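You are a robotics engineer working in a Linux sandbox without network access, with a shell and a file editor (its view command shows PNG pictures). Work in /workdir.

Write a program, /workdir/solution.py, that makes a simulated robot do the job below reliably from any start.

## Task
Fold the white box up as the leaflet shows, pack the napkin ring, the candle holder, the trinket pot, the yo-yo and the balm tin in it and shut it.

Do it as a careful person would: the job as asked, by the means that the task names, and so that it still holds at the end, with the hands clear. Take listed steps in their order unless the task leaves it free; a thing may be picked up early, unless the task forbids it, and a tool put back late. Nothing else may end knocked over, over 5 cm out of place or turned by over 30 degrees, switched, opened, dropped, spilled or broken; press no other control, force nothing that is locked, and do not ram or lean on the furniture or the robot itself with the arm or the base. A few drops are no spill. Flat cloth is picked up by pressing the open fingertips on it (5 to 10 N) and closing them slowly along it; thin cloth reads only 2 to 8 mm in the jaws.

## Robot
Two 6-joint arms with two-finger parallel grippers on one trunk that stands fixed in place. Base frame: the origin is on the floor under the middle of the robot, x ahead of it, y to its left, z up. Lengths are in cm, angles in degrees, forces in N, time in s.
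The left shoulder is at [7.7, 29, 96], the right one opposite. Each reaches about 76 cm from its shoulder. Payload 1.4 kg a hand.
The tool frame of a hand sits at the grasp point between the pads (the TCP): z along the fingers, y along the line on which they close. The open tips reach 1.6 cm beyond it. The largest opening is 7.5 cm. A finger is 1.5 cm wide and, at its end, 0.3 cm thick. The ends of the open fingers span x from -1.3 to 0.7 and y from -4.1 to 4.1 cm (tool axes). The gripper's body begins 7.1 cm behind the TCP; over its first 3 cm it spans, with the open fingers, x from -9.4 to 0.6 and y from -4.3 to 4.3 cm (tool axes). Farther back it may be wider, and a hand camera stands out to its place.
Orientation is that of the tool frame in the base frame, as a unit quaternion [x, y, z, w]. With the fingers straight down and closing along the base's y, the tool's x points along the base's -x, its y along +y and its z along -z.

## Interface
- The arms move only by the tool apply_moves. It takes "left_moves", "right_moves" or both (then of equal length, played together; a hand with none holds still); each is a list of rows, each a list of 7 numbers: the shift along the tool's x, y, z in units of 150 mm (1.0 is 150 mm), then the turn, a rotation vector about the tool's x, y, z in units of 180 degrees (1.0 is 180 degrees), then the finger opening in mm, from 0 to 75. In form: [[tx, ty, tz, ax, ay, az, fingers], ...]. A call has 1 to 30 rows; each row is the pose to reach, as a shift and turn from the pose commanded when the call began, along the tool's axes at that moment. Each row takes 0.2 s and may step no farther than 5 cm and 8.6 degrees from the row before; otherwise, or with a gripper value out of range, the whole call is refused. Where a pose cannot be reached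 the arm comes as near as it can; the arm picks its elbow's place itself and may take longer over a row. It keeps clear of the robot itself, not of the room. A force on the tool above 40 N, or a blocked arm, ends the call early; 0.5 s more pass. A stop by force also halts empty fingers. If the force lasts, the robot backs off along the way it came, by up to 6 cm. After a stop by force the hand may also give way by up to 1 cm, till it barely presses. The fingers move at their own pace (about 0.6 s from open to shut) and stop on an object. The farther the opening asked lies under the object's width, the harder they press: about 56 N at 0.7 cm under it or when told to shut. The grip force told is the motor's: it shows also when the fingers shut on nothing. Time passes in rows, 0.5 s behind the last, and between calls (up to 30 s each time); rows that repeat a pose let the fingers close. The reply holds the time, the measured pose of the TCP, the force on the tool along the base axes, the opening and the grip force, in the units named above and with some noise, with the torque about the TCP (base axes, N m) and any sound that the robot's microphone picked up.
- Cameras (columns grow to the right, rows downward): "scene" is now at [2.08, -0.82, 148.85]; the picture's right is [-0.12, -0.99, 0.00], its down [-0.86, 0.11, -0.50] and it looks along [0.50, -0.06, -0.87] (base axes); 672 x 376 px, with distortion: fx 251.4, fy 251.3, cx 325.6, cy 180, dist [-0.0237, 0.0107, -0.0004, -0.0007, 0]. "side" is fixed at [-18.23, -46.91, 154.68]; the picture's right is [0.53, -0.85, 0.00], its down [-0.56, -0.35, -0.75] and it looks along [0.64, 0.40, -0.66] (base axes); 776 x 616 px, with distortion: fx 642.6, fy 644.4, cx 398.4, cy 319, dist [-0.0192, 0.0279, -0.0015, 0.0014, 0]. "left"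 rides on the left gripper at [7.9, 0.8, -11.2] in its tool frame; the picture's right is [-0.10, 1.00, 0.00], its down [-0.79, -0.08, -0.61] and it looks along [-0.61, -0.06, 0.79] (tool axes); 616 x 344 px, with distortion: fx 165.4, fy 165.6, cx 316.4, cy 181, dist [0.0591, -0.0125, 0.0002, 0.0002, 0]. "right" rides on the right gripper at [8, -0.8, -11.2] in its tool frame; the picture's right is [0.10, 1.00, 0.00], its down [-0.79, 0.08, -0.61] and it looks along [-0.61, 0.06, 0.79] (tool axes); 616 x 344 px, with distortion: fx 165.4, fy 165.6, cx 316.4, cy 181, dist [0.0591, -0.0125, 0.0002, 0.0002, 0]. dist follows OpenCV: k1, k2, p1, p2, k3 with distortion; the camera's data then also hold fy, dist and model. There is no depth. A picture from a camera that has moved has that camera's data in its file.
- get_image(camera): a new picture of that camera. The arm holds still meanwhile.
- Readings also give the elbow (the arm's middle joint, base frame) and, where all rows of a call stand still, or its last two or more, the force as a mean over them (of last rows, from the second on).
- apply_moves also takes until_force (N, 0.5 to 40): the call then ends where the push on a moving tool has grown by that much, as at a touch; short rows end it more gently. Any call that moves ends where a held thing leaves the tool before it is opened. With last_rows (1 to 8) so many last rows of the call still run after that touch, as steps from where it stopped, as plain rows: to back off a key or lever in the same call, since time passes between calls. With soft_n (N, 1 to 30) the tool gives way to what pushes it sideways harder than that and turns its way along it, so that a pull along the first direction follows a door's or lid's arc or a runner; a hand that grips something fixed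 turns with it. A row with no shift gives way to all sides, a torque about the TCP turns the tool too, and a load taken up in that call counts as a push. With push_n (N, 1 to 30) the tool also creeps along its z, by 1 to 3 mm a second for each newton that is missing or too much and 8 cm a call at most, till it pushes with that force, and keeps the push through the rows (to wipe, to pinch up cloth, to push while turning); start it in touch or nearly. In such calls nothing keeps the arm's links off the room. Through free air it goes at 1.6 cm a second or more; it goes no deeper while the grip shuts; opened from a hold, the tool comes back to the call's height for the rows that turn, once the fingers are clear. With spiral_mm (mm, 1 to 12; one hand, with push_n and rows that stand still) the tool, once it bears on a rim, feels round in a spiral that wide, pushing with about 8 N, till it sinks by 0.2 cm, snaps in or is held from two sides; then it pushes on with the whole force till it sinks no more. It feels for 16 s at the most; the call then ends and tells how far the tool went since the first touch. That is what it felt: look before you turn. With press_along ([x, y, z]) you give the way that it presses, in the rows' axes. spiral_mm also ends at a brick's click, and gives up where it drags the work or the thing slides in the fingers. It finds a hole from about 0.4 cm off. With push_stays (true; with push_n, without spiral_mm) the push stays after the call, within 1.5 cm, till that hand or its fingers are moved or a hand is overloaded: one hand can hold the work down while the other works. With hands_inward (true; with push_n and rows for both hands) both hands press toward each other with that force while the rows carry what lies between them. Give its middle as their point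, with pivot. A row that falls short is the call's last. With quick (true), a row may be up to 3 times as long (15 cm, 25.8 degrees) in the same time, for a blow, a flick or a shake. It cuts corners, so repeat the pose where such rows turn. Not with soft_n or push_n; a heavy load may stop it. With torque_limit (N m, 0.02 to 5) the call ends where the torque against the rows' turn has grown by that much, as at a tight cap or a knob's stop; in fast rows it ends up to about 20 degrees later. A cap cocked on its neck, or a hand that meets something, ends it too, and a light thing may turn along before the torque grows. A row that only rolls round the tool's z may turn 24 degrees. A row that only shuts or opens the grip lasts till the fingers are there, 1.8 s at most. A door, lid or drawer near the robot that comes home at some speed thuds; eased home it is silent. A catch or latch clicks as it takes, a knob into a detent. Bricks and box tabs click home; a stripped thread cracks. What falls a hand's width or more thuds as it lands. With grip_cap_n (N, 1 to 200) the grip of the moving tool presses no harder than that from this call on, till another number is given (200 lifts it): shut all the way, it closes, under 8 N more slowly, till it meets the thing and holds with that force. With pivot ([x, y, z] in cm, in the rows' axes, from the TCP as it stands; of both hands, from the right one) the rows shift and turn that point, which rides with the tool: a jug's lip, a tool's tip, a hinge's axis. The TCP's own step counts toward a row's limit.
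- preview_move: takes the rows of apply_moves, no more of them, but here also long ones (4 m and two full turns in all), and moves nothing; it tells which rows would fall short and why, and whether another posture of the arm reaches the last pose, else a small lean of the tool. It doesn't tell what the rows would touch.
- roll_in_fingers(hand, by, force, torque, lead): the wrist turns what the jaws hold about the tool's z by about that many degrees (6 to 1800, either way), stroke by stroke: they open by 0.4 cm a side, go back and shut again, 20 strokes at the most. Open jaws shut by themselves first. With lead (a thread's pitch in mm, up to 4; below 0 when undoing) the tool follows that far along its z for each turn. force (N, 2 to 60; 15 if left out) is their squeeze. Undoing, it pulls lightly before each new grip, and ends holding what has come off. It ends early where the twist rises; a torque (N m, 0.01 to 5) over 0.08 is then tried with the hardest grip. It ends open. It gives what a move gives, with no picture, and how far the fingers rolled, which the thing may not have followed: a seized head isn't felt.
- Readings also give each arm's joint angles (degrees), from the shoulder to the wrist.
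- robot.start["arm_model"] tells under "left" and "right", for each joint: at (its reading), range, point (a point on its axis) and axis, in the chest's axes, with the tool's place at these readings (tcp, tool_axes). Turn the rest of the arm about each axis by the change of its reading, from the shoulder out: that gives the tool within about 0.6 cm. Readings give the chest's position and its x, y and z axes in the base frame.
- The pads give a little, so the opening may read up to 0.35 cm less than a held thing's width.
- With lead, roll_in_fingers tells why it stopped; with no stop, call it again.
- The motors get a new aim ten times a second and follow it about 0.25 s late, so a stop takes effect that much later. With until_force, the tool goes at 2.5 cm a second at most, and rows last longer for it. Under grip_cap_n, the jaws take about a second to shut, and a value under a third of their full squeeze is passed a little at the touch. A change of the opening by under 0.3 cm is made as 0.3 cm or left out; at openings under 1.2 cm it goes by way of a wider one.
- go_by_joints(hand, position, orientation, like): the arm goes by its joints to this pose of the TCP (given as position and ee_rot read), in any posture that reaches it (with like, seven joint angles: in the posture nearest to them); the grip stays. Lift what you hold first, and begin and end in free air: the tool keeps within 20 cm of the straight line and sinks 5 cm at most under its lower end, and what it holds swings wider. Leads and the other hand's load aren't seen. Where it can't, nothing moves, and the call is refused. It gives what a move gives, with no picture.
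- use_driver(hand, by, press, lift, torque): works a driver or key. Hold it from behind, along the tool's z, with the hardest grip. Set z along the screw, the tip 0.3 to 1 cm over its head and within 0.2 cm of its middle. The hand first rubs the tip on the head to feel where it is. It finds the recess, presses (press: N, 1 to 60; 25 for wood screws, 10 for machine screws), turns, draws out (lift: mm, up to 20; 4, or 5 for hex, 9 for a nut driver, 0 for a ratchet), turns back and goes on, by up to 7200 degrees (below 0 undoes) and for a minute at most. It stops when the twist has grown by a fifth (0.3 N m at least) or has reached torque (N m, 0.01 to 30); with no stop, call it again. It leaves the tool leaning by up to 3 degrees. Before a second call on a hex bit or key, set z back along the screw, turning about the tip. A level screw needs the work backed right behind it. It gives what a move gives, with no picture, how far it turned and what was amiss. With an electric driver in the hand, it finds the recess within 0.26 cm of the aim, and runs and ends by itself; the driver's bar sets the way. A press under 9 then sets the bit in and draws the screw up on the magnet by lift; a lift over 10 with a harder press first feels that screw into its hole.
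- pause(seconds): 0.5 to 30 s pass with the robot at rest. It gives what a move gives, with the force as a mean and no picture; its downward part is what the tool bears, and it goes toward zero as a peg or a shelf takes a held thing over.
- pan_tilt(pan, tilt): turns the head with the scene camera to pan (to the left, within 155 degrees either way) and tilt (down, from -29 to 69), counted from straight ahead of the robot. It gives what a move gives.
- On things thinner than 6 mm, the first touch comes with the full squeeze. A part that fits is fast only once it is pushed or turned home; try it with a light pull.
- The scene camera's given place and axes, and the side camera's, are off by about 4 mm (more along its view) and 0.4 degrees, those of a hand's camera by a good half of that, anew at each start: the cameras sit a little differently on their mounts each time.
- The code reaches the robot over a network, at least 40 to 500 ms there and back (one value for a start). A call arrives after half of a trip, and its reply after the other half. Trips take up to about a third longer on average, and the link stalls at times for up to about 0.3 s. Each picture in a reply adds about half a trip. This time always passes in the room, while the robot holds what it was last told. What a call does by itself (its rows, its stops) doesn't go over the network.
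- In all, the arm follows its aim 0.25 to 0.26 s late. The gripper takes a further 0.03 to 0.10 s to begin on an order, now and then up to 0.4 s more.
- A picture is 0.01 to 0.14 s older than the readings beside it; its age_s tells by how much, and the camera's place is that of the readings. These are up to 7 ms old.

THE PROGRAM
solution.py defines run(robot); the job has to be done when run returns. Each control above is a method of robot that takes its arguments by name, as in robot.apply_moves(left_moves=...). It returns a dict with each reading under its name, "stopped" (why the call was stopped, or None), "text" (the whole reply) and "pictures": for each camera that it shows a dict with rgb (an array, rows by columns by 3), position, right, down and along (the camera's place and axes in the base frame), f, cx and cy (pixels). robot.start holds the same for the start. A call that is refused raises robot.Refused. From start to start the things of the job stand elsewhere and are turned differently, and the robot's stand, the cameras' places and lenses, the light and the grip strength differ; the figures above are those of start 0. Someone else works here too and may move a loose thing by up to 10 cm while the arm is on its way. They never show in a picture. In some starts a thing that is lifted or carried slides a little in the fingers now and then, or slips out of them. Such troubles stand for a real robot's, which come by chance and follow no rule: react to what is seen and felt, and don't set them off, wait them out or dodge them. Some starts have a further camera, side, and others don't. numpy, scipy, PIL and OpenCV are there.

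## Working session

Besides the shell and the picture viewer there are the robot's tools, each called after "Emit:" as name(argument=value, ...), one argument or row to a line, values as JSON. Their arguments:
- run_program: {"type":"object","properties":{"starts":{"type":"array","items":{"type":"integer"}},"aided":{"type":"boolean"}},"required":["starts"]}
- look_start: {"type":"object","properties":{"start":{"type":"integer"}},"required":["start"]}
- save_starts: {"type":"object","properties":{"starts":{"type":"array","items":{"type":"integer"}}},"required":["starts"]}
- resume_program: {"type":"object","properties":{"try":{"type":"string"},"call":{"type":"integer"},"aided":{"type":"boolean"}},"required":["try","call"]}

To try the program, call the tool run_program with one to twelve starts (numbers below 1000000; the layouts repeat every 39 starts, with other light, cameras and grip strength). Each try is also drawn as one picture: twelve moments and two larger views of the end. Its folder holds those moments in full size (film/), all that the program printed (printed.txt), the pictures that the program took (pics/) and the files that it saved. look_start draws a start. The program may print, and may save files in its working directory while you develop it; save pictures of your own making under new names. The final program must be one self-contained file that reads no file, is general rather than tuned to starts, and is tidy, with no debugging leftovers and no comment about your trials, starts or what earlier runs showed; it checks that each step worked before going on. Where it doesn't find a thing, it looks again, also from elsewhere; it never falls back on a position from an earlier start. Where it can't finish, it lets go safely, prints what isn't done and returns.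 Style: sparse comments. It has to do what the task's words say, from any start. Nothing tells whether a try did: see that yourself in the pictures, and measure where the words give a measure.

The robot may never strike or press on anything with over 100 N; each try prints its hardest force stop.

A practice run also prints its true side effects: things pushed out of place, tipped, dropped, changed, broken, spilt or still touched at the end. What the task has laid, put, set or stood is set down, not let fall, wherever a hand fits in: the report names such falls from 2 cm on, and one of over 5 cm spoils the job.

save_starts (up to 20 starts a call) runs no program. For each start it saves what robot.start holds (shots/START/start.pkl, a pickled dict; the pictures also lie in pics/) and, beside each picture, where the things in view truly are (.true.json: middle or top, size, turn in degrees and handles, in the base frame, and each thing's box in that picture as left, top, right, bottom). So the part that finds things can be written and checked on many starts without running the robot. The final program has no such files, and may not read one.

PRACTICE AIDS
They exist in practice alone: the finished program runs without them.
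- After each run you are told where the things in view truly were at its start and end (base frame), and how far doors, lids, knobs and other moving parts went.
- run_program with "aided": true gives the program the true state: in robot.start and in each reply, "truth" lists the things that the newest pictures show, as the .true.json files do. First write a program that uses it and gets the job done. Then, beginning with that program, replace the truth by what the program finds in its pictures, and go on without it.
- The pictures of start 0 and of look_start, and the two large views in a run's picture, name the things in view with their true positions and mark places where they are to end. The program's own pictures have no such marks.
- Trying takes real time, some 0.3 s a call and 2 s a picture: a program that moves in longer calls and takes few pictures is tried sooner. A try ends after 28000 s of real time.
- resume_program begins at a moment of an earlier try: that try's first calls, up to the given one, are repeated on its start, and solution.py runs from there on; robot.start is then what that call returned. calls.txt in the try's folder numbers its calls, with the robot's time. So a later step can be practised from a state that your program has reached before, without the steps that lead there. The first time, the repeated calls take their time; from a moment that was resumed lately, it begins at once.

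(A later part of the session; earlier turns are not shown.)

Emit:
run_program(
  starts=[190,171,181,157,158,168,188,160,163,180,186,174],
  aided=true,
)

```text
start 190: the program ran to its end; ended at 1390 s after 727 calls; force stops 0; side effects: none; picture: runs/075_start190/film.png
truly, at the start (base frame, cm): white box middle [44.3, 30.8, 74.1], turned -1.0 degrees; napkin ring middle [28.8, -3.5, 75.0], turned -80.0 degrees; white box inside top [44.3, 31.0, 74.3], turned -1.0 degrees; candle holder middle [41.5, 3.2, 75.0], turned 162.0 degrees; trinket pot middle [43.5, -12.8, 75.1], turned -63.0 degrees; yo-yo middle [54.7, -2.9, 75.1], turned 76.0 degrees; balm tin middle [57.2, 7.7, 74.9], turned 5.0 degrees; white box left front ear middle [33.8, 20.5, 74.1], turned to -0.0 degrees (shut 90.0, open 0.0); white box left side middle [34.1, 31.0, 74.1], turned to -0.0 degrees (shut 90.0, open 0.0); white box wall top middle [43.9, 17.4, 74.1], turned to -0.0 degrees (shut 90.0, open 0.0); white box inner wall middle [43.9, 14.6, 74.1], turned to -0.0 degrees (shut 90.0, open 0.0); white box front wall middle [44.0, 20.3, 74.1], turned to -0.0 degrees (shut 90.0, open 0.0); white box left back ear middle [34.3, 41.5, 74.1], turned to 0.0 degrees (shut 90.0, open 0.0); white box right front ear middle [54.2, 20.0, 74.1], turned to -0.0 degrees (shut 90.0, open 0.0); white box back wall middle [44.5, 41.3, 74.1], turned to -0.0 degrees (shut 90.0, open 0.0); white box right side middle [54.5, 30.5, 74.1], turned to -0.0 degrees (shut 90.0, open 0.0)
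truly, at the end (base frame, cm): white box middle [39.0, -3.5, 74.1], turned -2.0 degrees; napkin ring middle [34.8, -7.0, 75.3], turned -50.0 degrees; white box inside top [39.0, -3.3, 74.3], turned -2.0 degrees; candle holder middle [42.5, -6.7, 75.3], turned -152.0 degrees; trinket pot middle [39.3, -1.9, 75.4], turned 1.0 degrees; yo-yo middle [34.9, 0.7, 75.4], turned 126.0 degrees; balm tin middle [42.9, 1.1, 75.2], turned 10.0 degrees; white box wall top middle [38.7, -11.0, 79.2], turned to 92.0 degrees (shut 90.0, open 0.0); white box left front ear middle [34.0, -10.8, 76.7], turned to 89.6 degrees (shut 90.0, open 0.0); white box front wall middle [38.7, -11.4, 76.7], turned to 89.5 degrees (shut 90.0, open 0.0); white box inner wall middle [38.7, -10.7, 76.7], turned to 87.2 degrees (shut 90.0, open 0.0); white box lid flap middle [38.7, -10.2, 77.1], turned to 87.0 degrees (shut 90.0, open 0.0); white box right front ear middle [43.4, -11.2, 76.7], turned to 89.6 degrees (shut 90.0, open 0.0)
truly, parts that move: white box left front ear turns from 90 (shut) to 0 (open) degrees: -0 at the start, -58.8 to 165.4 on the way, 89.6 at the end; white box left side turns from 90 (shut) to 0 (open) degrees: -0 at the start, -0 to 155 on the way, 89.6 at the end; white box wall top turns from 90 (shut) to 0 (open) degrees: -0 at the start, -0.7 to 93.3 on the way, 92 at the end; white box inner wall turns from 90 (shut) to 0 (open) degrees: -0 at the start, -0 to 135.2 on the way, 87.2 at the end; white box front wall turns from 90 (shut) to 0 (open) degrees: -0 at the start, -0.2 to 90.5 on the way, 89.5 at the end; white box left back ear turns from 90 (shut) to 0 (open) degrees: 0 at the start, -58.8 to 165.5 on the way, 89.5 at the end; white box right front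 ear turns from 90 (shut) to 0 (open) degrees: -0 at the start, -72.3 to 165.5 on the way, 89.6 at the end; white box back wall turns from 90 (shut) to 0 (open) degrees: -0 at the start, -0.7 to 90.5 on the way, 88.1 at the end
The box is folded, packed and shut.

start 171: the program ran to its end; ended at 1438 s after 918 calls; force stops 0; side effects: none; picture: runs/075_start171/film.png
truly, at the start (base frame, cm): white box middle [37.4, 23.1, 74.1], turned 3.0 degrees; napkin ring middle [21.6, -7.1, 75.0], turned 51.0 degrees; white box inside top [37.3, 23.2, 74.3], turned 3.0 degrees; candle holder middle [20.7, -24.4, 75.0], turned -140.0 degrees; trinket pot middle [50.8, -7.1, 75.1], turned 106.0 degrees; yo-yo middle [32.3, -2.0, 75.1], turned -125.0 degrees; balm tin middle [34.9, -18.6, 74.9], turned -163.0 degrees; white box left front ear middle [27.7, 12.0, 74.1], turned to -0.0 degrees (shut 90.0, open 0.0); white box front wall middle [37.9, 12.6, 74.1], turned to -0.0 degrees (shut 90.0, open 0.0); white box wall top middle [38.1, 9.7, 74.1], turned to -0.0 degrees (shut 90.0, open 0.0); white box inner wall middle [38.2, 6.9, 74.1], turned to -0.0 degrees (shut 90.0, open 0.0); white box left side middle [27.2, 22.5, 74.1], turned to -0.0 degrees (shut 90.0, open 0.0); white box right front ear middle [48.1, 13.1, 74.1], turned to -0.0 degrees (shut 90.0, open 0.0); white box right side middle [47.6, 23.6, 74.1], turned to -0.0 degrees (shut 90.0, open 0.0); white box left back ear middle [26.6, 32.9, 74.1], turned to 0.0 degrees (shut 90.0, open 0.0); white box back wall middle [36.8, 33.5, 74.1], turned to -0.0 degrees (shut 90.0, open 0.0)
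truly, at the end (base frame, cm): white box middle [36.9, -2.1, 74.1], turned -1.0 degrees; napkin ring middle [33.0, -6.0, 75.3], turned 128.0 degrees; white box inside top [36.9, -1.9, 74.3], turned -1.0 degrees; candle holder middle [40.5, -5.8, 75.3], turned -103.0 degrees; trinket pot middle [36.8, -1.7, 75.4], turned 167.0 degrees; yo-yo middle [33.4, 2.2, 75.4], turned -87.0 degrees; balm tin middle [40.5, 2.3, 75.2], turned -96.0 degrees; white box wall top middle [36.8, -9.7, 79.2], turned to 92.5 degrees (shut 90.0, open 0.0); white box left front ear middle [32.1, -9.6, 76.7], turned to 89.6 degrees (shut 90.0, open 0.0); white box front wall middle [36.8, -10.0, 76.7], turned to 89.5 degrees (shut 90.0, open 0.0); white box inner wall middle [36.8, -9.4, 76.7], turned to 87.9 degrees (shut 90.0, open 0.0); white box lid flap middle [36.8, -8.9, 77.0], turned to 85.4 degrees (shut 90.0, open 0.0); white box right front ear middle [41.5, -9.7, 76.7], turned to 89.6 degrees (shut 90.0, open 0.0)
truly, parts that move: white box left front ear turns from 90 (shut) to 0 (open) degrees: -0 at the start, -75.4 to 164.9 on the way, 89.6 at the end; white box front wall turns from 90 (shut) to 0 (open) degrees: -0 at the start, -0.3 to 90.5 on the way, 89.5 at the end; white box wall top turns from 90 (shut) to 0 (open) degrees: -0 at the start, -0.2 to 92.6 on the way, 92.5 at the end; white box inner wall turns from 90 (shut) to 0 (open) degrees: -0 at the start, -0 to 136 on the way, 87.9 at the end; white box left side turns from 90 (shut) to 0 (open) degrees: -0 at the start, -0 to 160.4 on the way, 89.5 at the end; white box right front ear turns from 90 (shut) to 0 (open) degrees: -0 at the start, -70.3 to 165.8 on the way, 89.6 at the end; white box right side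 turns from 90 (shut) to 0 (open) degrees: -0 at the start, -0 to 158.8 on the way, 89.5 at the end; white box left back ear turns from 90 (shut) to 0 (open) degrees: 0 at the start, -75.4 to 163.2 on the way, 89.6 at the end
The box is folded, packed and shut.

start 181: the program ran to its end; ended at 1188 s after 707 calls; force stops 0; side effects: none; picture: runs/075_start181/film.png
truly, at the start (base frame, cm): white box middle [40.9, 19.5, 74.1], turned 10.0 degrees; napkin ring middle [60.4, -11.8, 75.0], turned 2.0 degrees; white box inside top [40.8, 19.7, 74.3], turned 10.0 degrees; candle holder middle [30.0, -29.4, 75.0], turned -161.0 degrees; trinket pot middle [28.5, -7.1, 75.1], turned 124.0 degrees; yo-yo middle [44.4, -4.1, 75.1], turned -13.0 degrees; balm tin middle [51.3, -14.9, 74.9], turned 49.0 degrees; white box left front ear middle [32.5, 7.5, 74.1], turned to -0.0 degrees (shut 90.0, open 0.0); white box left side middle [30.8, 17.9, 74.1], turned to -0.0 degrees (shut 90.0, open 0.0); white box front wall middle [42.6, 9.2, 74.1], turned to -0.0 degrees (shut 90.0, open 0.0); white box wall top middle [43.1, 6.4, 74.1], turned to -0.0 degrees (shut 90.0, open 0.0); white box inner wall middle [43.5, 3.6, 74.1], turned to -0.0 degrees (shut 90.0, open 0.0); white box left back ear middle [29.1, 28.1, 74.1], turned to 0.0 degrees (shut 90.0, open 0.0); white box back wall middle [39.1, 29.9, 74.1], turned to -0.0 degrees (shut 90.0, open 0.0); white box right front ear middle [52.7, 10.9, 74.1], turned to -0.0 degrees (shut 90.0, open 0.0); white box right side middle [50.9, 21.2, 74.1], turned to -0.0 degrees (shut 90.0, open 0.0)
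truly, at the end (base frame, cm): white box middle [39.1, -1.6, 74.1], turned 0.0 degrees; napkin ring middle [35.5, -4.6, 75.3], turned 67.0 degrees; white box inside top [39.1, -1.4, 74.3], turned 0.0 degrees; candle holder middle [42.9, -5.2, 75.3], turned -15.0 degrees; trinket pot middle [39.8, -0.3, 75.4], turned 168.0 degrees; yo-yo middle [35.4, 2.9, 75.4], turned 37.0 degrees; balm tin middle [42.6, 3.4, 75.2], turned 121.0 degrees; new sleeve middle [34.0, 80.0, 77.0], turned -90.0 degrees; white box wall top middle [39.0, -9.2, 79.2], turned to 91.6 degrees (shut 90.0, open 0.0); white box left front ear middle [34.3, -9.1, 76.7], turned to 89.6 degrees (shut 90.0, open 0.0); white box front wall middle [39.0, -9.5, 76.7], turned to 89.5 degrees (shut 90.0, open 0.0)
truly, parts that move: white box left front ear turns from 90 (shut) to 0 (open) degrees: -0 at the start, -59.9 to 163.6 on the way, 89.6 at the end; white box left side turns from 90 (shut) to 0 (open) degrees: -0 at the start, -0 to 155.5 on the way, 89.4 at the end; white box front wall turns from 90 (shut) to 0 (open) degrees: -0 at the start, -0.2 to 90.5 on the way, 89.5 at the end; white box wall top turns from 90 (shut) to 0 (open) degrees: -0 at the start, -0.7 to 91.9 on the way, 91.6 at the end; white box inner wall turns from 90 (shut) to 0 (open) degrees: -0 at the start, -0 to 128.2 on the way, 88.6 at the end; white box left back ear turns from 90 (shut) to 0 (open) degrees: 0 at the start, -59.9 to 165.8 on the way, 89.5 at the end; white box back wall turns from 90 (shut) to 0 (open) degrees: -0 at the start, -1 to 90.5 on the way, 87.9 at the end; white box right front ear turns from 90 (shut) to 0 (open) degrees: -0 at the start, -74.4 to 165.4 on the way, 89.6 at the end
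The box is folded, packed and shut.

start 157: the program ran to its end; ended at 1416 s after 763 calls; force stops 0; side effects: none; picture: runs/075_start157/film.png
truly, at the start (base frame, cm): white box middle [35.0, 13.1, 74.1], turned 16.0 degrees; napkin ring middle [24.3, -11.2, 75.0], turned -112.0 degrees; white box inside top [35.0, 13.3, 74.3], turned 16.0 degrees; candle holder middle [30.1, -27.7, 75.0], turned -33.0 degrees; trinket pot middle [44.1, -30.1, 75.1], turned 48.0 degrees; yo-yo middle [48.0, -16.0, 75.1], turned -29.0 degrees; balm tin middle [33.4, -14.1, 74.9], turned 20.0 degrees; white box left front ear middle [28.1, 0.2, 74.1], turned to -0.0 degrees (shut 90.0, open 0.0); white box left side middle [25.2, 10.3, 74.1], turned to -0.0 degrees (shut 90.0, open 0.0); white box front wall middle [37.9, 3.0, 74.1], turned to -0.0 degrees (shut 90.0, open 0.0); white box wall top middle [38.7, 0.2, 74.1], turned to -0.0 degrees (shut 90.0, open 0.0); white box inner wall middle [39.5, -2.5, 74.1], turned to -0.0 degrees (shut 90.0, open 0.0); white box left back ear middle [22.4, 20.3, 74.1], turned to 0.0 degrees (shut 90.0, open 0.0); white box back wall middle [32.1, 23.2, 74.1], turned to -0.0 degrees (shut 90.0, open 0.0); white box right front ear middle [47.7, 5.8, 74.1], turned to -0.0 degrees (shut 90.0, open 0.0); white box right side middle [44.9, 15.9, 74.1], turned to -0.0 degrees (shut 90.0, open 0.0)
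truly, at the end (base frame, cm): white box middle [38.8, -1.3, 74.1], turned -1.0 degrees; napkin ring middle [34.8, -4.7, 75.3], turned -73.0 degrees; white box inside top [38.8, -1.2, 74.3], turned -1.0 degrees; candle holder middle [42.7, -4.6, 75.3], turned 2.0 degrees; trinket pot middle [38.6, 0.0, 75.4], turned 138.0 degrees; yo-yo middle [35.7, 3.6, 75.4], turned 36.0 degrees; balm tin middle [42.8, 3.3, 75.2], turned 33.0 degrees; new sleeve middle [34.0, 80.0, 77.0], turned -90.0 degrees; white box wall top middle [38.6, -8.9, 79.2], turned to 92.0 degrees (shut 90.0, open 0.0); white box left front ear middle [33.9, -8.9, 76.7], turned to 89.6 degrees (shut 90.0, open 0.0); white box front wall middle [38.6, -9.3, 76.7], turned to 89.5 degrees (shut 90.0, open 0.0)
truly, parts that move: white box left front ear turns from 90 (shut) to 0 (open) degrees: -0 at the start, -70.2 to 163.7 on the way, 89.6 at the end; white box left side turns from 90 (shut) to 0 (open) degrees: -0 at the start, -0 to 158.5 on the way, 89.4 at the end; white box front wall turns from 90 (shut) to 0 (open) degrees: -0 at the start, -0.4 to 90.5 on the way, 89.5 at the end; white box wall top turns from 90 (shut) to 0 (open) degrees: -0 at the start, -1.3 to 92.1 on the way, 92 at the end; white box inner wall turns from 90 (shut) to 0 (open) degrees: -0 at the start, -0 to 127.1 on the way, 88.4 at the end; white box left back ear turns from 90 (shut) to 0 (open) degrees: 0 at the start, -70.2 to 163.3 on the way, 89.5 at the end; white box back wall turns from 90 (shut) to 0 (open) degrees: -0 at the start, -0.2 to 90.5 on the way, 87.6 at the end; white box right front ear turns from 90 (shut) to 0 (open) degrees: -0 at the start, -74.5 to 165.8 on the way, 89.6 at the end
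The box is folded, packed and shut.

start 158: the program ran to its end; ended at 1165 s after 672 calls; force stops 0; side effects: none; picture: runs/075_start158/film.png
truly, at the start (base frame, cm): white box middle [36.1, 27.3, 74.1], turned 12.0 degrees; napkin ring middle [36.6, 0.2, 75.0], turned 28.0 degrees; white box inside top [36.1, 27.5, 74.3], turned 12.0 degrees; candle holder middle [57.5, -11.9, 75.0], turned 135.0 degrees; trinket pot middle [48.8, -3.0, 75.1], turned 40.0 degrees; yo-yo middle [60.6, -3.1, 75.1], turned -176.0 degrees; balm tin middle [35.6, -16.8, 74.9], turned -131.0 degrees; white box front wall middle [38.3, 17.1, 74.1], turned to -0.0 degrees (shut 90.0, open 0.0); white box left side middle [26.1, 25.2, 74.1], turned to -0.0 degrees (shut 90.0, open 0.0); white box left front ear middle [28.4, 14.9, 74.1], turned to -0.0 degrees (shut 90.0, open 0.0); white box wall top middle [38.9, 14.3, 74.1], turned to -0.0 degrees (shut 90.0, open 0.0); white box inner wall middle [39.5, 11.5, 74.1], turned to -0.0 degrees (shut 90.0, open 0.0); white box right side middle [46.1, 29.5, 74.1], turned to -0.0 degrees (shut 90.0, open 0.0); white box right front ear middle [48.3, 19.2, 74.1], turned to -0.0 degrees (shut 90.0, open 0.0); white box back wall middle [33.9, 37.6, 74.1], turned to -0.0 degrees (shut 90.0, open 0.0); white box left back ear middle [24.0, 35.4, 74.1], turned to 0.0 degrees (shut 90.0, open 0.0)
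truly, at the end (base frame, cm): white box middle [38.6, -1.6, 74.1], turned 1.0 degrees; napkin ring middle [34.9, -5.3, 75.3], turned 69.0 degrees; white box inside top [38.6, -1.4, 74.3], turned 1.0 degrees; candle holder middle [42.6, -4.7, 75.3], turned -159.0 degrees; trinket pot middle [38.2, -0.7, 75.4], turned 98.0 degrees; yo-yo middle [35.1, 3.0, 75.4], turned -113.0 degrees; balm tin middle [42.2, 3.2, 75.2], turned -64.0 degrees; white box wall top middle [38.7, -9.2, 79.2], turned to 91.3 degrees (shut 90.0, open 0.0); white box left front ear middle [34.0, -9.3, 76.7], turned to 89.6 degrees (shut 90.0, open 0.0); white box front wall middle [38.7, -9.5, 76.7], turned to 89.5 degrees (shut 90.0, open 0.0); white box inner wall middle [38.7, -8.8, 76.7], turned to 88.4 degrees (shut 90.0, open 0.0); white box lid flap middle [38.7, -8.4, 77.1], turned to 86.3 degrees (shut 90.0, open 0.0)
truly, parts that move: white box front wall turns from 90 (shut) to 0 (open) degrees: -0 at the start, -0.2 to 90.5 on the way, 89.5 at the end; white box left side turns from 90 (shut) to 0 (open) degrees: -0 at the start, -0 to 154.8 on the way, 89.4 at the end; white box left front ear turns from 90 (shut) to 0 (open) degrees: -0 at the start, -55.9 to 165 on the way, 89.6 at the end; white box wall top turns from 90 (shut) to 0 (open) degrees: -0 at the start, -0.9 to 92.2 on the way, 91.3 at the end; white box inner wall turns from 90 (shut) to 0 (open) degrees: -0 at the start, -0 to 126.3 on the way, 88.4 at the end; white box right side turns from 90 (shut) to 0 (open) degrees: -0 at the start, -0 to 157.6 on the way, 89.4 at the end; white box right front ear turns from 90 (shut) to 0 (open) degrees: -0 at the start, -65.4 to 166.5 on the way, 89.6 at the end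; white box back wall turns from 90 (shut) to 0 (open) degrees: -0 at the start, -0.2 to 90.5 on the way, 88.2 at the end
The box is folded, packed and shut.

start 168: the program ran to its end; ended at 1131 s after 718 calls; force stops 1, the hardest at 40 N; side effects: none; picture: runs/075_start168/film.png
truly, at the start (base frame, cm): white box middle [33.7, 33.7, 74.1], turned 33.0 degrees; napkin ring middle [46.0, -10.2, 75.0], turned -109.0 degrees; white box inside top [33.6, 33.8, 74.3], turned 33.0 degrees; candle holder middle [45.9, 1.9, 75.0], turned 81.0 degrees; trinket pot middle [22.9, 7.9, 75.1], turned 69.0 degrees; yo-yo middle [36.3, -10.1, 75.1], turned -22.0 degrees; balm tin middle [56.2, -1.1, 74.9], turned 165.0 degrees; white box left front ear middle [30.9, 19.3, 74.1], turned to -0.0 degrees (shut 90.0, open 0.0); white box front wall middle [39.4, 24.9, 74.1], turned to -0.0 degrees (shut 90.0, open 0.0); white box wall top middle [41.0, 22.5, 74.1], turned to -0.0 degrees (shut 90.0, open 0.0); white box inner wall middle [42.5, 20.1, 74.1], turned to -0.0 degrees (shut 90.0, open 0.0); white box left side middle [25.2, 28.1, 74.1], turned to 0.0 degrees (shut 90.0, open 0.0); white box right front ear middle [48.0, 30.4, 74.1], turned to -0.0 degrees (shut 90.0, open 0.0); white box right side middle [42.3, 39.2, 74.1], turned to -0.0 degrees (shut 90.0, open 0.0); white box left back ear middle [19.5, 36.9, 74.1], turned to 0.0 degrees (shut 90.0, open 0.0); white box back wall middle [28.1, 42.5, 74.1], turned to -0.0 degrees (shut 90.0, open 0.0)
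truly, at the end (base frame, cm): white box middle [38.5, -1.6, 74.1], turned -1.0 degrees; napkin ring middle [34.8, -4.8, 75.3], turned -53.0 degrees; white box inside top [38.5, -1.4, 74.3], turned -1.0 degrees; candle holder middle [42.1, -4.7, 75.3], turned 129.0 degrees; trinket pot middle [39.3, 0.1, 75.4], turned 16.0 degrees; yo-yo middle [35.2, 3.0, 75.4], turned 32.0 degrees; balm tin middle [42.4, 3.5, 75.2], turned -138.0 degrees; white box wall top middle [38.4, -9.2, 79.2], turned to 91.4 degrees (shut 90.0, open 0.0); white box left front ear middle [33.6, -9.1, 76.7], turned to 89.6 degrees (shut 90.0, open 0.0); white box front wall middle [38.4, -9.5, 76.7], turned to 89.5 degrees (shut 90.0, open 0.0); white box inner wall middle [38.4, -8.8, 76.7], turned to 89.1 degrees (shut 90.0, open 0.0)
truly, parts that move: white box left front ear turns from 90 (shut) to 0 (open) degrees: -0 at the start, -64.1 to 166.1 on the way, 89.6 at the end; white box front wall turns from 90 (shut) to 0 (open) degrees: -0 at the start, -0.2 to 90.5 on the way, 89.5 at the end; white box wall top turns from 90 (shut) to 0 (open) degrees: -0 at the start, -0.7 to 91.4 on the way, 91.4 at the end; white box inner wall turns from 90 (shut) to 0 (open) degrees: -0 at the start, -0 to 125.2 on the way, 89.1 at the end; white box left side turns from 90 (shut) to 0 (open) degrees: 0 at the start, 0 to 157.3 on the way, 89.3 at the end; white box right front ear turns from 90 (shut) to 0 (open) degrees: -0 at the start, -63.6 to 166.4 on the way, 89.6 at the end; white box right side turns from 90 (shut) to 0 (open) degrees: -0 at the start, -0 to 157.1 on the way, 89.1 at the end; white box left back ear turns from 90 (shut) to 0 (open) degrees: 0 at the start, -64.1 to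 163.6 on the way, 89.5 at the end
The box is folded, packed and shut.

start 188: the program ran to its end; ended at 1099 s after 717 calls; force stops 0; side effects: none; picture: runs/075_start188/film.png
truly, at the start (base frame, cm): white box middle [36.1, 30.1, 74.1], turned 7.0 degrees; napkin ring middle [25.4, 0.5, 75.0], turned -27.0 degrees; white box inside top [36.1, 30.2, 74.3], turned 7.0 degrees; candle holder middle [33.5, -13.9, 75.0], turned 135.0 degrees; trinket pot middle [46.0, 0.8, 75.1], turned -174.0 degrees; yo-yo middle [59.0, -5.0, 75.1], turned 38.0 degrees; balm tin middle [34.3, -3.0, 74.9], turned -41.0 degrees; white box front wall middle [37.3, 19.7, 74.1], turned to -0.0 degrees (shut 90.0, open 0.0); white box wall top middle [37.7, 16.8, 74.1], turned to -0.0 degrees (shut 90.0, open 0.0); white box left front ear middle [27.2, 18.5, 74.1], turned to -0.0 degrees (shut 90.0, open 0.0); white box inner wall middle [38.0, 14.0, 74.1], turned to -0.0 degrees (shut 90.0, open 0.0); white box left side middle [26.0, 28.9, 74.1], turned to -0.0 degrees (shut 90.0, open 0.0); white box right front ear middle [47.5, 20.8, 74.1], turned to -0.0 degrees (shut 90.0, open 0.0); white box right side middle [46.3, 31.2, 74.1], turned to -0.0 degrees (shut 90.0, open 0.0); white box back wall middle [34.9, 40.5, 74.1], turned to -0.0 degrees (shut 90.0, open 0.0); white box left back ear middle [24.8, 39.3, 74.1], turned to 0.0 degrees (shut 90.0, open 0.0)
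truly, at the end (base frame, cm): white box middle [38.8, -2.3, 74.1], turned 1.0 degrees; napkin ring middle [35.2, -6.1, 75.3], turned -20.0 degrees; white box inside top [38.8, -2.1, 74.3], turned 1.0 degrees; candle holder middle [42.7, -5.8, 75.3], turned -175.0 degrees; trinket pot middle [38.9, -1.7, 75.4], turned -119.0 degrees; balm tin middle [42.5, 2.3, 75.2], turned 6.0 degrees; leaflet middle [64.9, 40.5, 87.3], turned -78.0 degrees; white box wall top middle [38.8, -9.9, 79.2], turned to 91.5 degrees (shut 90.0, open 0.0); white box left front ear middle [34.1, -9.9, 76.7], turned to 89.6 degrees (shut 90.0, open 0.0); white box front wall middle [38.9, -10.2, 76.7], turned to 89.5 degrees (shut 90.0, open 0.0); white box inner wall middle [38.8, -9.5, 76.7], turned to 88.8 degrees (shut 90.0, open 0.0); white box lid flap middle [38.8, -9.1, 77.1], turned to 85.9 degrees (shut 90.0, open 0.0)
truly, parts that move: white box front wall turns from 90 (shut) to 0 (open) degrees: -0 at the start, -0.2 to 90.6 on the way, 89.5 at the end; white box wall top turns from 90 (shut) to 0 (open) degrees: -0 at the start, -0.4 to 91.6 on the way, 91.5 at the end; white box left front ear turns from 90 (shut) to 0 (open) degrees: -0 at the start, -62.9 to 165.3 on the way, 89.6 at the end; white box inner wall turns from 90 (shut) to 0 (open) degrees: -0 at the start, -0 to 125.3 on the way, 88.8 at the end; white box left side turns from 90 (shut) to 0 (open) degrees: -0 at the start, -0 to 156.3 on the way, 89.4 at the end; white box right front ear turns from 90 (shut) to 0 (open) degrees: -0 at the start, -71.5 to 167.4 on the way, 89.6 at the end; white box right side turns from 90 (shut) to 0 (open) degrees: -0 at the start, -0 to 159.1 on the way, 89.4 at the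 end; white box back wall turns from 90 (shut) to 0 (open) degrees: -0 at the start, -0.2 to 90.5 on the way, 88.9 at the end
The box is folded, packed and shut.

start 160: the program ran to its end; ended at 1145 s after 672 calls; force stops 0; side effects: none; picture: runs/075_start160/film.png
truly, at the start (base frame, cm): white box middle [44.5, 25.3, 74.1], turned 37.0 degrees; napkin ring middle [41.9, -13.8, 75.0], turned -27.0 degrees; white box inside top [44.4, 25.4, 74.3], turned 37.0 degrees; candle holder middle [55.2, -9.6, 75.0], turned -18.0 degrees; trinket pot middle [31.6, 4.7, 75.1], turned -36.0 degrees; yo-yo middle [39.9, 2.4, 75.1], turned -169.0 degrees; balm tin middle [29.6, -9.2, 74.9], turned -145.0 degrees; white box left side middle [36.3, 19.1, 74.1], turned to -0.0 degrees (shut 90.0, open 0.0); white box left back ear middle [30.0, 27.4, 74.1], turned to 0.0 degrees (shut 90.0, open 0.0); white box left front ear middle [42.7, 10.7, 74.1], turned to -0.0 degrees (shut 90.0, open 0.0); white box left lid wing middle [24.6, 36.2, 74.1], turned to 0.0 degrees (shut 90.0, open 0.0); white box back wall middle [38.1, 33.6, 74.1], turned to -0.0 degrees (shut 90.0, open 0.0); white box front wall middle [50.8, 16.9, 74.1], turned to -0.0 degrees (shut 90.0, open 0.0); white box lid middle [32.1, 41.5, 74.1], turned to 0.0 degrees (shut 90.0, open 0.0); white box wall top middle [52.6, 14.6, 74.1], turned to -0.0 degrees (shut 90.0, open 0.0); white box inner wall middle [54.3, 12.4, 74.1], turned to -0.0 degrees (shut 90.0, open 0.0)
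truly, at the end (base frame, cm): white box middle [39.3, -2.0, 74.1], turned -2.0 degrees; napkin ring middle [35.4, -5.8, 75.3], turned 36.0 degrees; white box inside top [39.3, -1.9, 74.3], turned -2.0 degrees; candle holder middle [42.8, -5.4, 75.3], turned 48.0 degrees; trinket pot middle [39.9, -0.3, 75.4], turned -1.0 degrees; yo-yo middle [35.8, 2.2, 75.4], turned -130.0 degrees; balm tin middle [43.2, 2.8, 75.2], turned -114.0 degrees; white box wall top middle [39.0, -9.6, 79.2], turned to 91.5 degrees (shut 90.0, open 0.0); white box left front ear middle [34.3, -9.5, 76.7], turned to 89.6 degrees (shut 90.0, open 0.0); white box front wall middle [39.0, -10.0, 76.7], turned to 89.5 degrees (shut 90.0, open 0.0); white box inner wall middle [39.0, -9.3, 76.7], turned to 88.8 degrees (shut 90.0, open 0.0); white box lid flap middle [39.1, -8.8, 77.1], turned to 85.7 degrees (shut 90.0, open 0.0)
truly, parts that move: white box left side turns from 90 (shut) to 0 (open) degrees: -0 at the start, -0 to 157.9 on the way, 89.4 at the end; white box left back ear turns from 90 (shut) to 0 (open) degrees: 0 at the start, -67.7 to 165.2 on the way, 89.5 at the end; white box left front ear turns from 90 (shut) to 0 (open) degrees: -0 at the start, -67.8 to 165.2 on the way, 89.6 at the end; white box left lid wing turns from 90 (shut) to 0 (open) degrees: 0 at the start, 0 to 172 on the way, 94.8 at the end; white box back wall turns from 90 (shut) to 0 (open) degrees: -0 at the start, -0.2 to 90.5 on the way, 87.5 at the end; white box front wall turns from 90 (shut) to 0 (open) degrees: -0 at the start, -0.3 to 90.5 on the way, 89.5 at the end; white box lid turns from 90 (shut) to 0 (open) degrees: 0 at the start, -0.3 to 92.8 on the way, 92.8 at the end; white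 box wall top turns from 90 (shut) to 0 (open) degrees: -0 at the start, -0.7 to 91.7 on the way, 91.5 at the end
The box is folded, packed and shut.

start 163: the program ran to its end; ended at 1418 s after 696 calls; force stops 1, the hardest at 40 N; side effects: none; picture: runs/075_start163/film.png
truly, at the start (base frame, cm): white box middle [41.5, 28.0, 74.1], turned 7.0 degrees; napkin ring middle [66.0, -5.6, 75.0], turned -172.0 degrees; white box inside top [41.5, 28.2, 74.3], turned 7.0 degrees; candle holder middle [55.2, -9.5, 75.0], turned -174.0 degrees; trinket pot middle [41.6, 1.4, 75.1], turned -16.0 degrees; yo-yo middle [35.3, -10.7, 75.1], turned 103.0 degrees; balm tin middle [43.6, -6.9, 74.9], turned -142.0 degrees; white box left front ear middle [32.6, 16.4, 74.1], turned to -0.0 degrees (shut 90.0, open 0.0); white box front wall middle [42.8, 17.6, 74.1], turned to -0.0 degrees (shut 90.0, open 0.0); white box wall top middle [43.1, 14.8, 74.1], turned to -0.0 degrees (shut 90.0, open 0.0); white box left side middle [31.3, 26.8, 74.1], turned to -0.0 degrees (shut 90.0, open 0.0); white box inner wall middle [43.5, 11.9, 74.1], turned to -0.0 degrees (shut 90.0, open 0.0); white box right front ear middle [52.9, 18.8, 74.1], turned to -0.0 degrees (shut 90.0, open 0.0); white box left back ear middle [30.1, 37.1, 74.1], turned to 0.0 degrees (shut 90.0, open 0.0); white box right side middle [51.6, 29.3, 74.1], turned to -0.0 degrees (shut 90.0, open 0.0); white box back wall middle [40.2, 38.4, 74.1], turned to -0.0 degrees (shut 90.0, open 0.0)
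truly, at the end (base frame, cm): white box middle [39.2, -2.1, 74.1], turned -2.0 degrees; napkin ring middle [35.4, -5.6, 75.3], turned -114.0 degrees; white box inside top [39.2, -1.9, 74.3], turned -2.0 degrees; candle holder middle [42.9, -5.5, 75.3], turned -99.0 degrees; trinket pot middle [39.2, -0.8, 75.4], turned 0.0 degrees; yo-yo middle [35.8, 2.5, 75.4], turned 146.0 degrees; balm tin middle [43.0, 2.4, 75.2], turned -83.0 degrees; white box wall top middle [39.0, -9.7, 79.3], turned to 90.4 degrees (shut 90.0, open 0.0); white box left front ear middle [34.2, -9.5, 76.7], turned to 89.6 degrees (shut 90.0, open 0.0); white box front wall middle [39.0, -10.0, 76.7], turned to 89.4 degrees (shut 90.0, open 0.0); white box inner wall middle [39.0, -9.3, 76.7], turned to 89.0 degrees (shut 90.0, open 0.0); white box lid flap middle [39.0, -8.8, 77.1], turned to 86.8 degrees (shut 90.0, open 0.0)
truly, parts that move: white box left front ear turns from 90 (shut) to 0 (open) degrees: -0 at the start, -70.4 to 163.2 on the way, 89.6 at the end; white box front wall turns from 90 (shut) to 0 (open) degrees: -0 at the start, -0.3 to 90.5 on the way, 89.4 at the end; white box wall top turns from 90 (shut) to 0 (open) degrees: -0 at the start, -1 to 91.5 on the way, 90.4 at the end; white box left side turns from 90 (shut) to 0 (open) degrees: -0 at the start, -0 to 158.6 on the way, 89.4 at the end; white box inner wall turns from 90 (shut) to 0 (open) degrees: -0 at the start, -0 to 128.9 on the way, 89 at the end; white box right front ear turns from 90 (shut) to 0 (open) degrees: -0 at the start, -66.3 to 166.7 on the way, 89.6 at the end; white box left back ear turns from 90 (shut) to 0 (open) degrees: 0 at the start, -70.4 to 164.8 on the way, 89.4 at the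 end; white box right side turns from 90 (shut) to 0 (open) degrees: -0 at the start, -0 to 157.8 on the way, 89.2 at the end
The box is folded, packed and shut.

start 180: the program ran to its end; ended at 1086 s after 639 calls; force stops 0; side effects: none; picture: runs/075_start180/film.png
truly, at the start (base frame, cm): white box middle [48.0, 15.1, 74.1], turned 3.0 degrees; napkin ring middle [31.7, 1.1, 75.0], turned 100.0 degrees; white box inside top [48.0, 15.3, 74.3], turned 3.0 degrees; candle holder middle [35.8, -12.4, 75.0], turned -22.0 degrees; trinket pot middle [70.0, 12.7, 75.1], turned 82.0 degrees; yo-yo middle [69.1, -5.1, 75.1], turned -44.0 degrees; balm tin middle [47.0, -9.4, 74.9], turned -179.0 degrees; white box left back ear middle [37.2, 24.9, 74.1], turned to 0.0 degrees (shut 90.0, open 0.0); white box left side middle [37.8, 14.5, 74.1], turned to -0.0 degrees (shut 90.0, open 0.0); white box left lid wing middle [37.6, 35.3, 74.1], turned to 0.0 degrees (shut 90.0, open 0.0); white box back wall middle [47.4, 25.6, 74.1], turned to -0.0 degrees (shut 90.0, open 0.0); white box left front ear middle [38.4, 4.0, 74.1], turned to -0.0 degrees (shut 90.0, open 0.0); white box lid middle [46.8, 35.5, 74.1], turned to 0.0 degrees (shut 90.0, open 0.0); white box inner wall middle [49.0, -1.1, 74.1], turned to -0.0 degrees (shut 90.0, open 0.0); white box wall top middle [48.8, 1.8, 74.1], turned to -0.0 degrees (shut 90.0, open 0.0); white box front wall middle [48.6, 4.6, 74.1], turned to -0.0 degrees (shut 90.0, open 0.0)
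truly, at the end (base frame, cm): white box middle [39.3, -1.3, 74.1], turned -2.0 degrees; napkin ring middle [35.5, -4.8, 75.3], turned 157.0 degrees; white box inside top [39.3, -1.1, 74.3], turned -2.0 degrees; candle holder middle [42.9, -5.1, 75.3], turned 3.0 degrees; trinket pot middle [39.5, -0.2, 75.4], turned 124.0 degrees; yo-yo middle [36.1, 3.6, 75.4], turned 15.0 degrees; balm tin middle [43.0, 3.3, 75.2], turned -116.0 degrees; white box wall top middle [39.1, -8.9, 79.2], turned to 91.8 degrees (shut 90.0, open 0.0); white box left front ear middle [34.4, -8.8, 76.7], turned to 89.6 degrees (shut 90.0, open 0.0); white box front wall middle [39.1, -9.2, 76.7], turned to 89.5 degrees (shut 90.0, open 0.0)
truly, parts that move: white box left back ear turns from 90 (shut) to 0 (open) degrees: 0 at the start, -57.9 to 165.9 on the way, 89.6 at the end; white box left side turns from 90 (shut) to 0 (open) degrees: -0 at the start, -0 to 155.5 on the way, 89.4 at the end; white box left lid wing turns from 90 (shut) to 0 (open) degrees: 0 at the start, 0 to 172 on the way, 91.2 at the end; white box back wall turns from 90 (shut) to 0 (open) degrees: -0 at the start, -0.2 to 90.5 on the way, 87.6 at the end; white box left front ear turns from 90 (shut) to 0 (open) degrees: -0 at the start, -57.9 to 163.8 on the way, 89.6 at the end; white box lid turns from 90 (shut) to 0 (open) degrees: 0 at the start, -0.1 to 93.1 on the way, 93 at the end; white box inner wall turns from 90 (shut) to 0 (open) degrees: -0 at the start, -0 to 126.1 on the way, 88.6 at the end; white box wall top turns from 90 (shut) to 0 (open) degrees: -0 at the start, -0.4 to 91.9 on the way, 91.8 at the end
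The box is folded, packed and shut.

start 186: the program ran to its end; ended at 1582 s after 938 calls; force stops 0; side effects: none; picture: runs/075_start186/film.png
truly, at the start (base frame, cm): white box middle [41.0, 31.3, 74.1], turned -14.0 degrees; napkin ring middle [34.5, 0.0, 75.0], turned 175.0 degrees; white box inside top [41.1, 31.5, 74.3], turned -14.0 degrees; candle holder middle [55.1, 3.8, 75.0], turned 3.0 degrees; trinket pot middle [45.8, 2.7, 75.1], turned -93.0 degrees; yo-yo middle [61.5, -9.4, 75.1], turned 109.0 degrees; balm tin middle [32.7, -11.5, 74.9], turned 7.0 degrees; white box left front ear middle [28.6, 23.6, 74.1], turned to -0.0 degrees (shut 90.0, open 0.0); white box front wall middle [38.5, 21.1, 74.1], turned to -0.0 degrees (shut 90.0, open 0.0); white box wall top middle [37.8, 18.3, 74.1], turned to -0.0 degrees (shut 90.0, open 0.0); white box left side middle [31.1, 33.8, 74.1], turned to -0.0 degrees (shut 90.0, open 0.0); white box inner wall middle [37.1, 15.6, 74.1], turned to -0.0 degrees (shut 90.0, open 0.0); white box right front ear middle [48.4, 18.6, 74.1], turned to -0.0 degrees (shut 90.0, open 0.0); white box left back ear middle [33.7, 43.9, 74.1], turned to 0.0 degrees (shut 90.0, open 0.0); white box right side middle [51.0, 28.8, 74.1], turned to -0.0 degrees (shut 90.0, open 0.0); white box back wall middle [43.6, 41.5, 74.1], turned to -0.0 degrees (shut 90.0, open 0.0)
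truly, at the end (base frame, cm): white box middle [39.0, -2.1, 74.1], turned -2.0 degrees; napkin ring middle [34.9, -6.1, 75.3], turned -144.0 degrees; white box inside top [39.0, -1.9, 74.3], turned -2.0 degrees; candle holder middle [42.1, -5.7, 75.3], turned 49.0 degrees; trinket pot middle [38.2, -1.0, 75.4], turned -43.0 degrees; yo-yo middle [35.4, 2.8, 75.4], turned 176.0 degrees; balm tin middle [42.4, 2.4, 75.2], turned 46.0 degrees; white box wall top middle [38.8, -9.7, 79.3], turned to 90.5 degrees (shut 90.0, open 0.0); white box left front ear middle [34.0, -9.6, 76.7], turned to 89.6 degrees (shut 90.0, open 0.0); white box front wall middle [38.7, -10.0, 76.7], turned to 89.5 degrees (shut 90.0, open 0.0); white box inner wall middle [38.8, -9.4, 76.7], turned to 89.7 degrees (shut 90.0, open 0.0); white box lid flap middle [38.8, -8.9, 77.2], turned to 86.6 degrees (shut 90.0, open 0.0)
truly, parts that move: white box left front ear turns from 90 (shut) to 0 (open) degrees: -0 at the start, -70.5 to 163.6 on the way, 89.6 at the end; white box front wall turns from 90 (shut) to 0 (open) degrees: -0 at the start, -0.7 to 90.5 on the way, 89.5 at the end; white box wall top turns from 90 (shut) to 0 (open) degrees: -0 at the start, -0.5 to 90.9 on the way, 90.5 at the end; white box left side turns from 90 (shut) to 0 (open) degrees: -0 at the start, -0 to 158.9 on the way, 88.9 at the end; white box inner wall turns from 90 (shut) to 0 (open) degrees: -0 at the start, -0 to 125.9 on the way, 89.7 at the end; white box right front ear turns from 90 (shut) to 0 (open) degrees: -0 at the start, -76.2 to 164.8 on the way, 89.6 at the end; white box left back ear turns from 90 (shut) to 0 (open) degrees: 0 at the start, -70.5 to 165.4 on the way, 89.4 at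 the end; white box right side turns from 90 (shut) to 0 (open) degrees: -0 at the start, -0 to 160.5 on the way, 89.2 at the end
The box is folded, packed and shut.

start 174: the program ran to its end; ended at 1667 s after 851 calls; force stops 0; side effects: none; picture: runs/075_start174/film.png
truly, at the start (base frame, cm): white box middle [43.2, 14.3, 74.1], turned 0.0 degrees; napkin ring middle [43.9, -11.1, 75.0], turned 19.0 degrees; white box inside top [43.2, 14.5, 74.3], turned 0.0 degrees; candle holder middle [39.9, -19.8, 75.0], turned 83.0 degrees; trinket pot middle [32.2, -21.1, 75.1], turned 50.0 degrees; yo-yo middle [50.5, -20.5, 75.1], turned 174.0 degrees; balm tin middle [53.4, -11.1, 74.9], turned 50.0 degrees; white box left front ear middle [32.9, 3.9, 74.1], turned to -0.0 degrees (shut 90.0, open 0.0); white box left side middle [33.0, 14.4, 74.1], turned to -0.0 degrees (shut 90.0, open 0.0); white box front wall middle [43.1, 3.8, 74.1], turned to -0.0 degrees (shut 90.0, open 0.0); white box wall top middle [43.1, 1.0, 74.1], turned to -0.0 degrees (shut 90.0, open 0.0); white box inner wall middle [43.1, -1.9, 74.1], turned to -0.0 degrees (shut 90.0, open 0.0); white box left back ear middle [33.0, 24.8, 74.1], turned to 0.0 degrees (shut 90.0, open 0.0); white box back wall middle [43.2, 24.8, 74.1], turned to -0.0 degrees (shut 90.0, open 0.0); white box right front ear middle [53.3, 3.8, 74.1], turned to -0.0 degrees (shut 90.0, open 0.0); white box right side middle [53.4, 14.3, 74.1], turned to -0.0 degrees (shut 90.0, open 0.0)
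truly, at the end (base frame, cm): white box middle [39.0, -2.5, 74.1], turned -3.0 degrees; napkin ring middle [35.0, -6.2, 75.3], turned 75.0 degrees; white box inside top [39.0, -2.3, 74.3], turned -3.0 degrees; candle holder middle [42.6, -6.1, 75.3], turned 153.0 degrees; trinket pot middle [38.8, -1.7, 75.4], turned 90.0 degrees; yo-yo middle [35.5, 2.3, 75.4], turned -112.0 degrees; balm tin middle [42.6, 2.1, 75.2], turned 118.0 degrees; white box wall top middle [38.7, -10.1, 79.2], turned to 90.6 degrees (shut 90.0, open 0.0); white box left front ear middle [33.9, -9.9, 76.7], turned to 89.6 degrees (shut 90.0, open 0.0); white box front wall middle [38.7, -10.4, 76.7], turned to 89.4 degrees (shut 90.0, open 0.0); white box inner wall middle [38.7, -9.7, 76.7], turned to 88.6 degrees (shut 90.0, open 0.0); white box lid flap middle [38.7, -9.3, 77.1], turned to 87.0 degrees (shut 90.0, open 0.0)
truly, parts that move: white box left front ear turns from 90 (shut) to 0 (open) degrees: -0 at the start, -61.1 to 164.8 on the way, 89.6 at the end; white box left side turns from 90 (shut) to 0 (open) degrees: -0 at the start, -0 to 156.2 on the way, 89.4 at the end; white box front wall turns from 90 (shut) to 0 (open) degrees: -0 at the start, -0.3 to 90.5 on the way, 89.4 at the end; white box wall top turns from 90 (shut) to 0 (open) degrees: -0 at the start, -1 to 91.9 on the way, 90.6 at the end; white box inner wall turns from 90 (shut) to 0 (open) degrees: -0 at the start, -0 to 126.7 on the way, 88.6 at the end; white box left back ear turns from 90 (shut) to 0 (open) degrees: 0 at the start, -61.1 to 166 on the way, 90.3 at the end; white box back wall turns from 90 (shut) to 0 (open) degrees: -0 at the start, -0.2 to 90.5 on the way, 89.7 at the end; white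 box right front ear turns from 90 (shut) to 0 (open) degrees: -0 at the start, -77.3 to 164.2 on the way, 89.6 at the end
The box is folded, packed and shut.
```

```bash
cd /workdir; for d in runs/075_*; do echo "$d: $(grep -c FAILED $d/log.txt) $(grep -h 'FAILED\|!!' $d/log.txt | cut -c1-110 | tr '\n' ';')"; done
```

```text
runs/075_start157: 1   !! stopped in row 3 (right hand): the held thing left the tool; the commanded pose is now the measured one;  FAILED Moved('the balm tin is not in the fingers');
runs/075_start158: 0   !! stopped in row 6 (right hand): the held thing left the tool; the commanded pose is now the measured one;  !! stopped in row 4 (right hand): the held thing left the tool; the commanded pose is now the measured one;
runs/075_start160: 0   !! stopped in row 10 (right hand): the held thing left the tool; the commanded pose is now the measured one;  !! stopped in row 5 (right hand): the held thing left the tool; the commanded pose is now the measured one;
runs/075_start163: 2   !! stopped in row 6 (left hand): the force on the tool passed its limit at 40 N (the readings are from after;  FAILED Blocked('stopped in row 6 (left hand): the force on the tool passed its limit at 40 N (the readings a;  !! stopped in row 3 (right hand): the held thing left the tool; the commanded pose is now the measured one;  !! stopped in row 6 (right hand): the held thing left the tool; the commanded pose is now the measured one;  FAILED Moved('the yo-yo is not in the fingers');
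runs/075_start168: 2   !! stopped in row 6 (left hand): the force on the tool passed its limit at 40 N (the readings are from after;  FAILED Blocked('stopped in row 6 (left hand): the force on the tool passed its limit at 40 N (the readings a;  !! stopped in row 4 (right hand): the held thing left the tool; the commanded pose is now the measured one;  !! stopped in row 6 (right hand): the held thing left the tool; the commanded pose is now the measured one;  FAILED Failed('the lid does not stay shut');
runs/075_start171: 6   !! left hand out of reach, approached as far as the arm can row 5 (row 5: the arm would meet the other arm; ;  FAILED Blocked('left hand out of reach, approached as far as the arm can');  !! stopped in row 4 (right hand): the held thing left the tool; the commanded pose is now the measured one;  !! stopped in row 4 (right hand): the held thing left the tool; the commanded pose is now the measured one;  !! right hand out of reach, approached as far as the arm can row 3 (row 3: the arm would meet the robot's bo;  FAILED Blocked('right hand out of reach, approached as far as the arm can');  !! right hand out of reach, approached as far as the arm can row 1 (row 1: the arm would meet the robot's bo;  FAILED Blocked('right hand out of reach, approached as far as the arm can');  !! right hand out of reach, approached as far as the arm can row 3 (row 3: the arm would meet the robot's bo;  FAILED Blocked('right hand out of reach, approached as far as the arm can');  !! right hand out of reach, approached as far as the arm can row 1 (row 1: the arm would meet the robot's bo;  FAILED Blocked('right hand out of reach, approached as far as the arm can');  !! right hand out of reach, approached as far as the arm can row 2 (row 2: the arm would meet the robot's bo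;  FAILED Blocked('right hand out of reach, approached as far as the arm can');
runs/075_start174: 2   FAILED Failed('the side R springs back');  FAILED Blocked('the left arm cannot reach [57. 24. 77.]');  !! stopped in row 4 (right hand): the held thing left the tool; the commanded pose is now the measured one;  !! stopped in row 3 (right hand): the held thing left the tool; the commanded pose is now the measured one;  !! stopped in row 1 (right hand): the held thing left the tool; the commanded pose is now the measured one;
runs/075_start180: 0   !! stopped in row 1 (right hand): the held thing left the tool; the commanded pose is now the measured one;
runs/075_start181: 0   !! stopped in row 4 (right hand): the held thing left the tool; the commanded pose is now the measured one;  !! stopped in row 6 (right hand): the held thing left the tool; the commanded pose is now the measured one;
runs/075_start186: 5   !! stopped in row 6 (right hand): the held thing left the tool; the commanded pose is now the measured one;  FAILED Failed('something is under the lid');  FAILED Failed('something is under the lid');  FAILED Failed('something is under the lid');  FAILED Failed('something is under the lid');  FAILED Failed('something is under the lid');
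runs/075_start188: 0   !! stopped in row 4 (right hand): the held thing left the tool; the commanded pose is now the measured one;
runs/075_start190: 1   !! left hand out of reach, approached as far as the arm can row 3 (row 3: the arm would meet the other arm; ;  FAILED Blocked('left hand out of reach, approached as far as the arm can');  !! stopped in row 6 (right hand): the held thing left the tool; the commanded pose is now the measured one;  !! stopped in row 4 (right hand): the held thing left the tool; the commanded pose is now the measured one;
--
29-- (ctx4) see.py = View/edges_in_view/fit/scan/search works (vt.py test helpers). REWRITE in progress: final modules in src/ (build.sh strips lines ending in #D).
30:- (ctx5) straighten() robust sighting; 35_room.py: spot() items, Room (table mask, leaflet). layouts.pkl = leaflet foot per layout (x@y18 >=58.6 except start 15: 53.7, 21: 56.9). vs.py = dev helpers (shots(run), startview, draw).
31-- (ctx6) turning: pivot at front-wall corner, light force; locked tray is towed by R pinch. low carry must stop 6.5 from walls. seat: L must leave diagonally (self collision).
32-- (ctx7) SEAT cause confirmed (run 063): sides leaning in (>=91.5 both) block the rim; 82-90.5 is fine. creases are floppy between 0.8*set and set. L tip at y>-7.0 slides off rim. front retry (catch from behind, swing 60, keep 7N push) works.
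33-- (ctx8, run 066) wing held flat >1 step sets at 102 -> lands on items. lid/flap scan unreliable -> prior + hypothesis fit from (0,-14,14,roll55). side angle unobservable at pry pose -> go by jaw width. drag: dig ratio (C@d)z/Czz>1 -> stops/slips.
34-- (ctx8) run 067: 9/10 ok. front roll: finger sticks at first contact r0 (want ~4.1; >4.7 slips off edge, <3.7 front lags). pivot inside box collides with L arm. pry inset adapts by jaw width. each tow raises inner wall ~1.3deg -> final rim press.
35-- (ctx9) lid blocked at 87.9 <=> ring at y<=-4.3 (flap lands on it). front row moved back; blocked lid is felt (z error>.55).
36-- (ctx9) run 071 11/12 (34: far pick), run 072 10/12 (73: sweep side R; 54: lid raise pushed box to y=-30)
```

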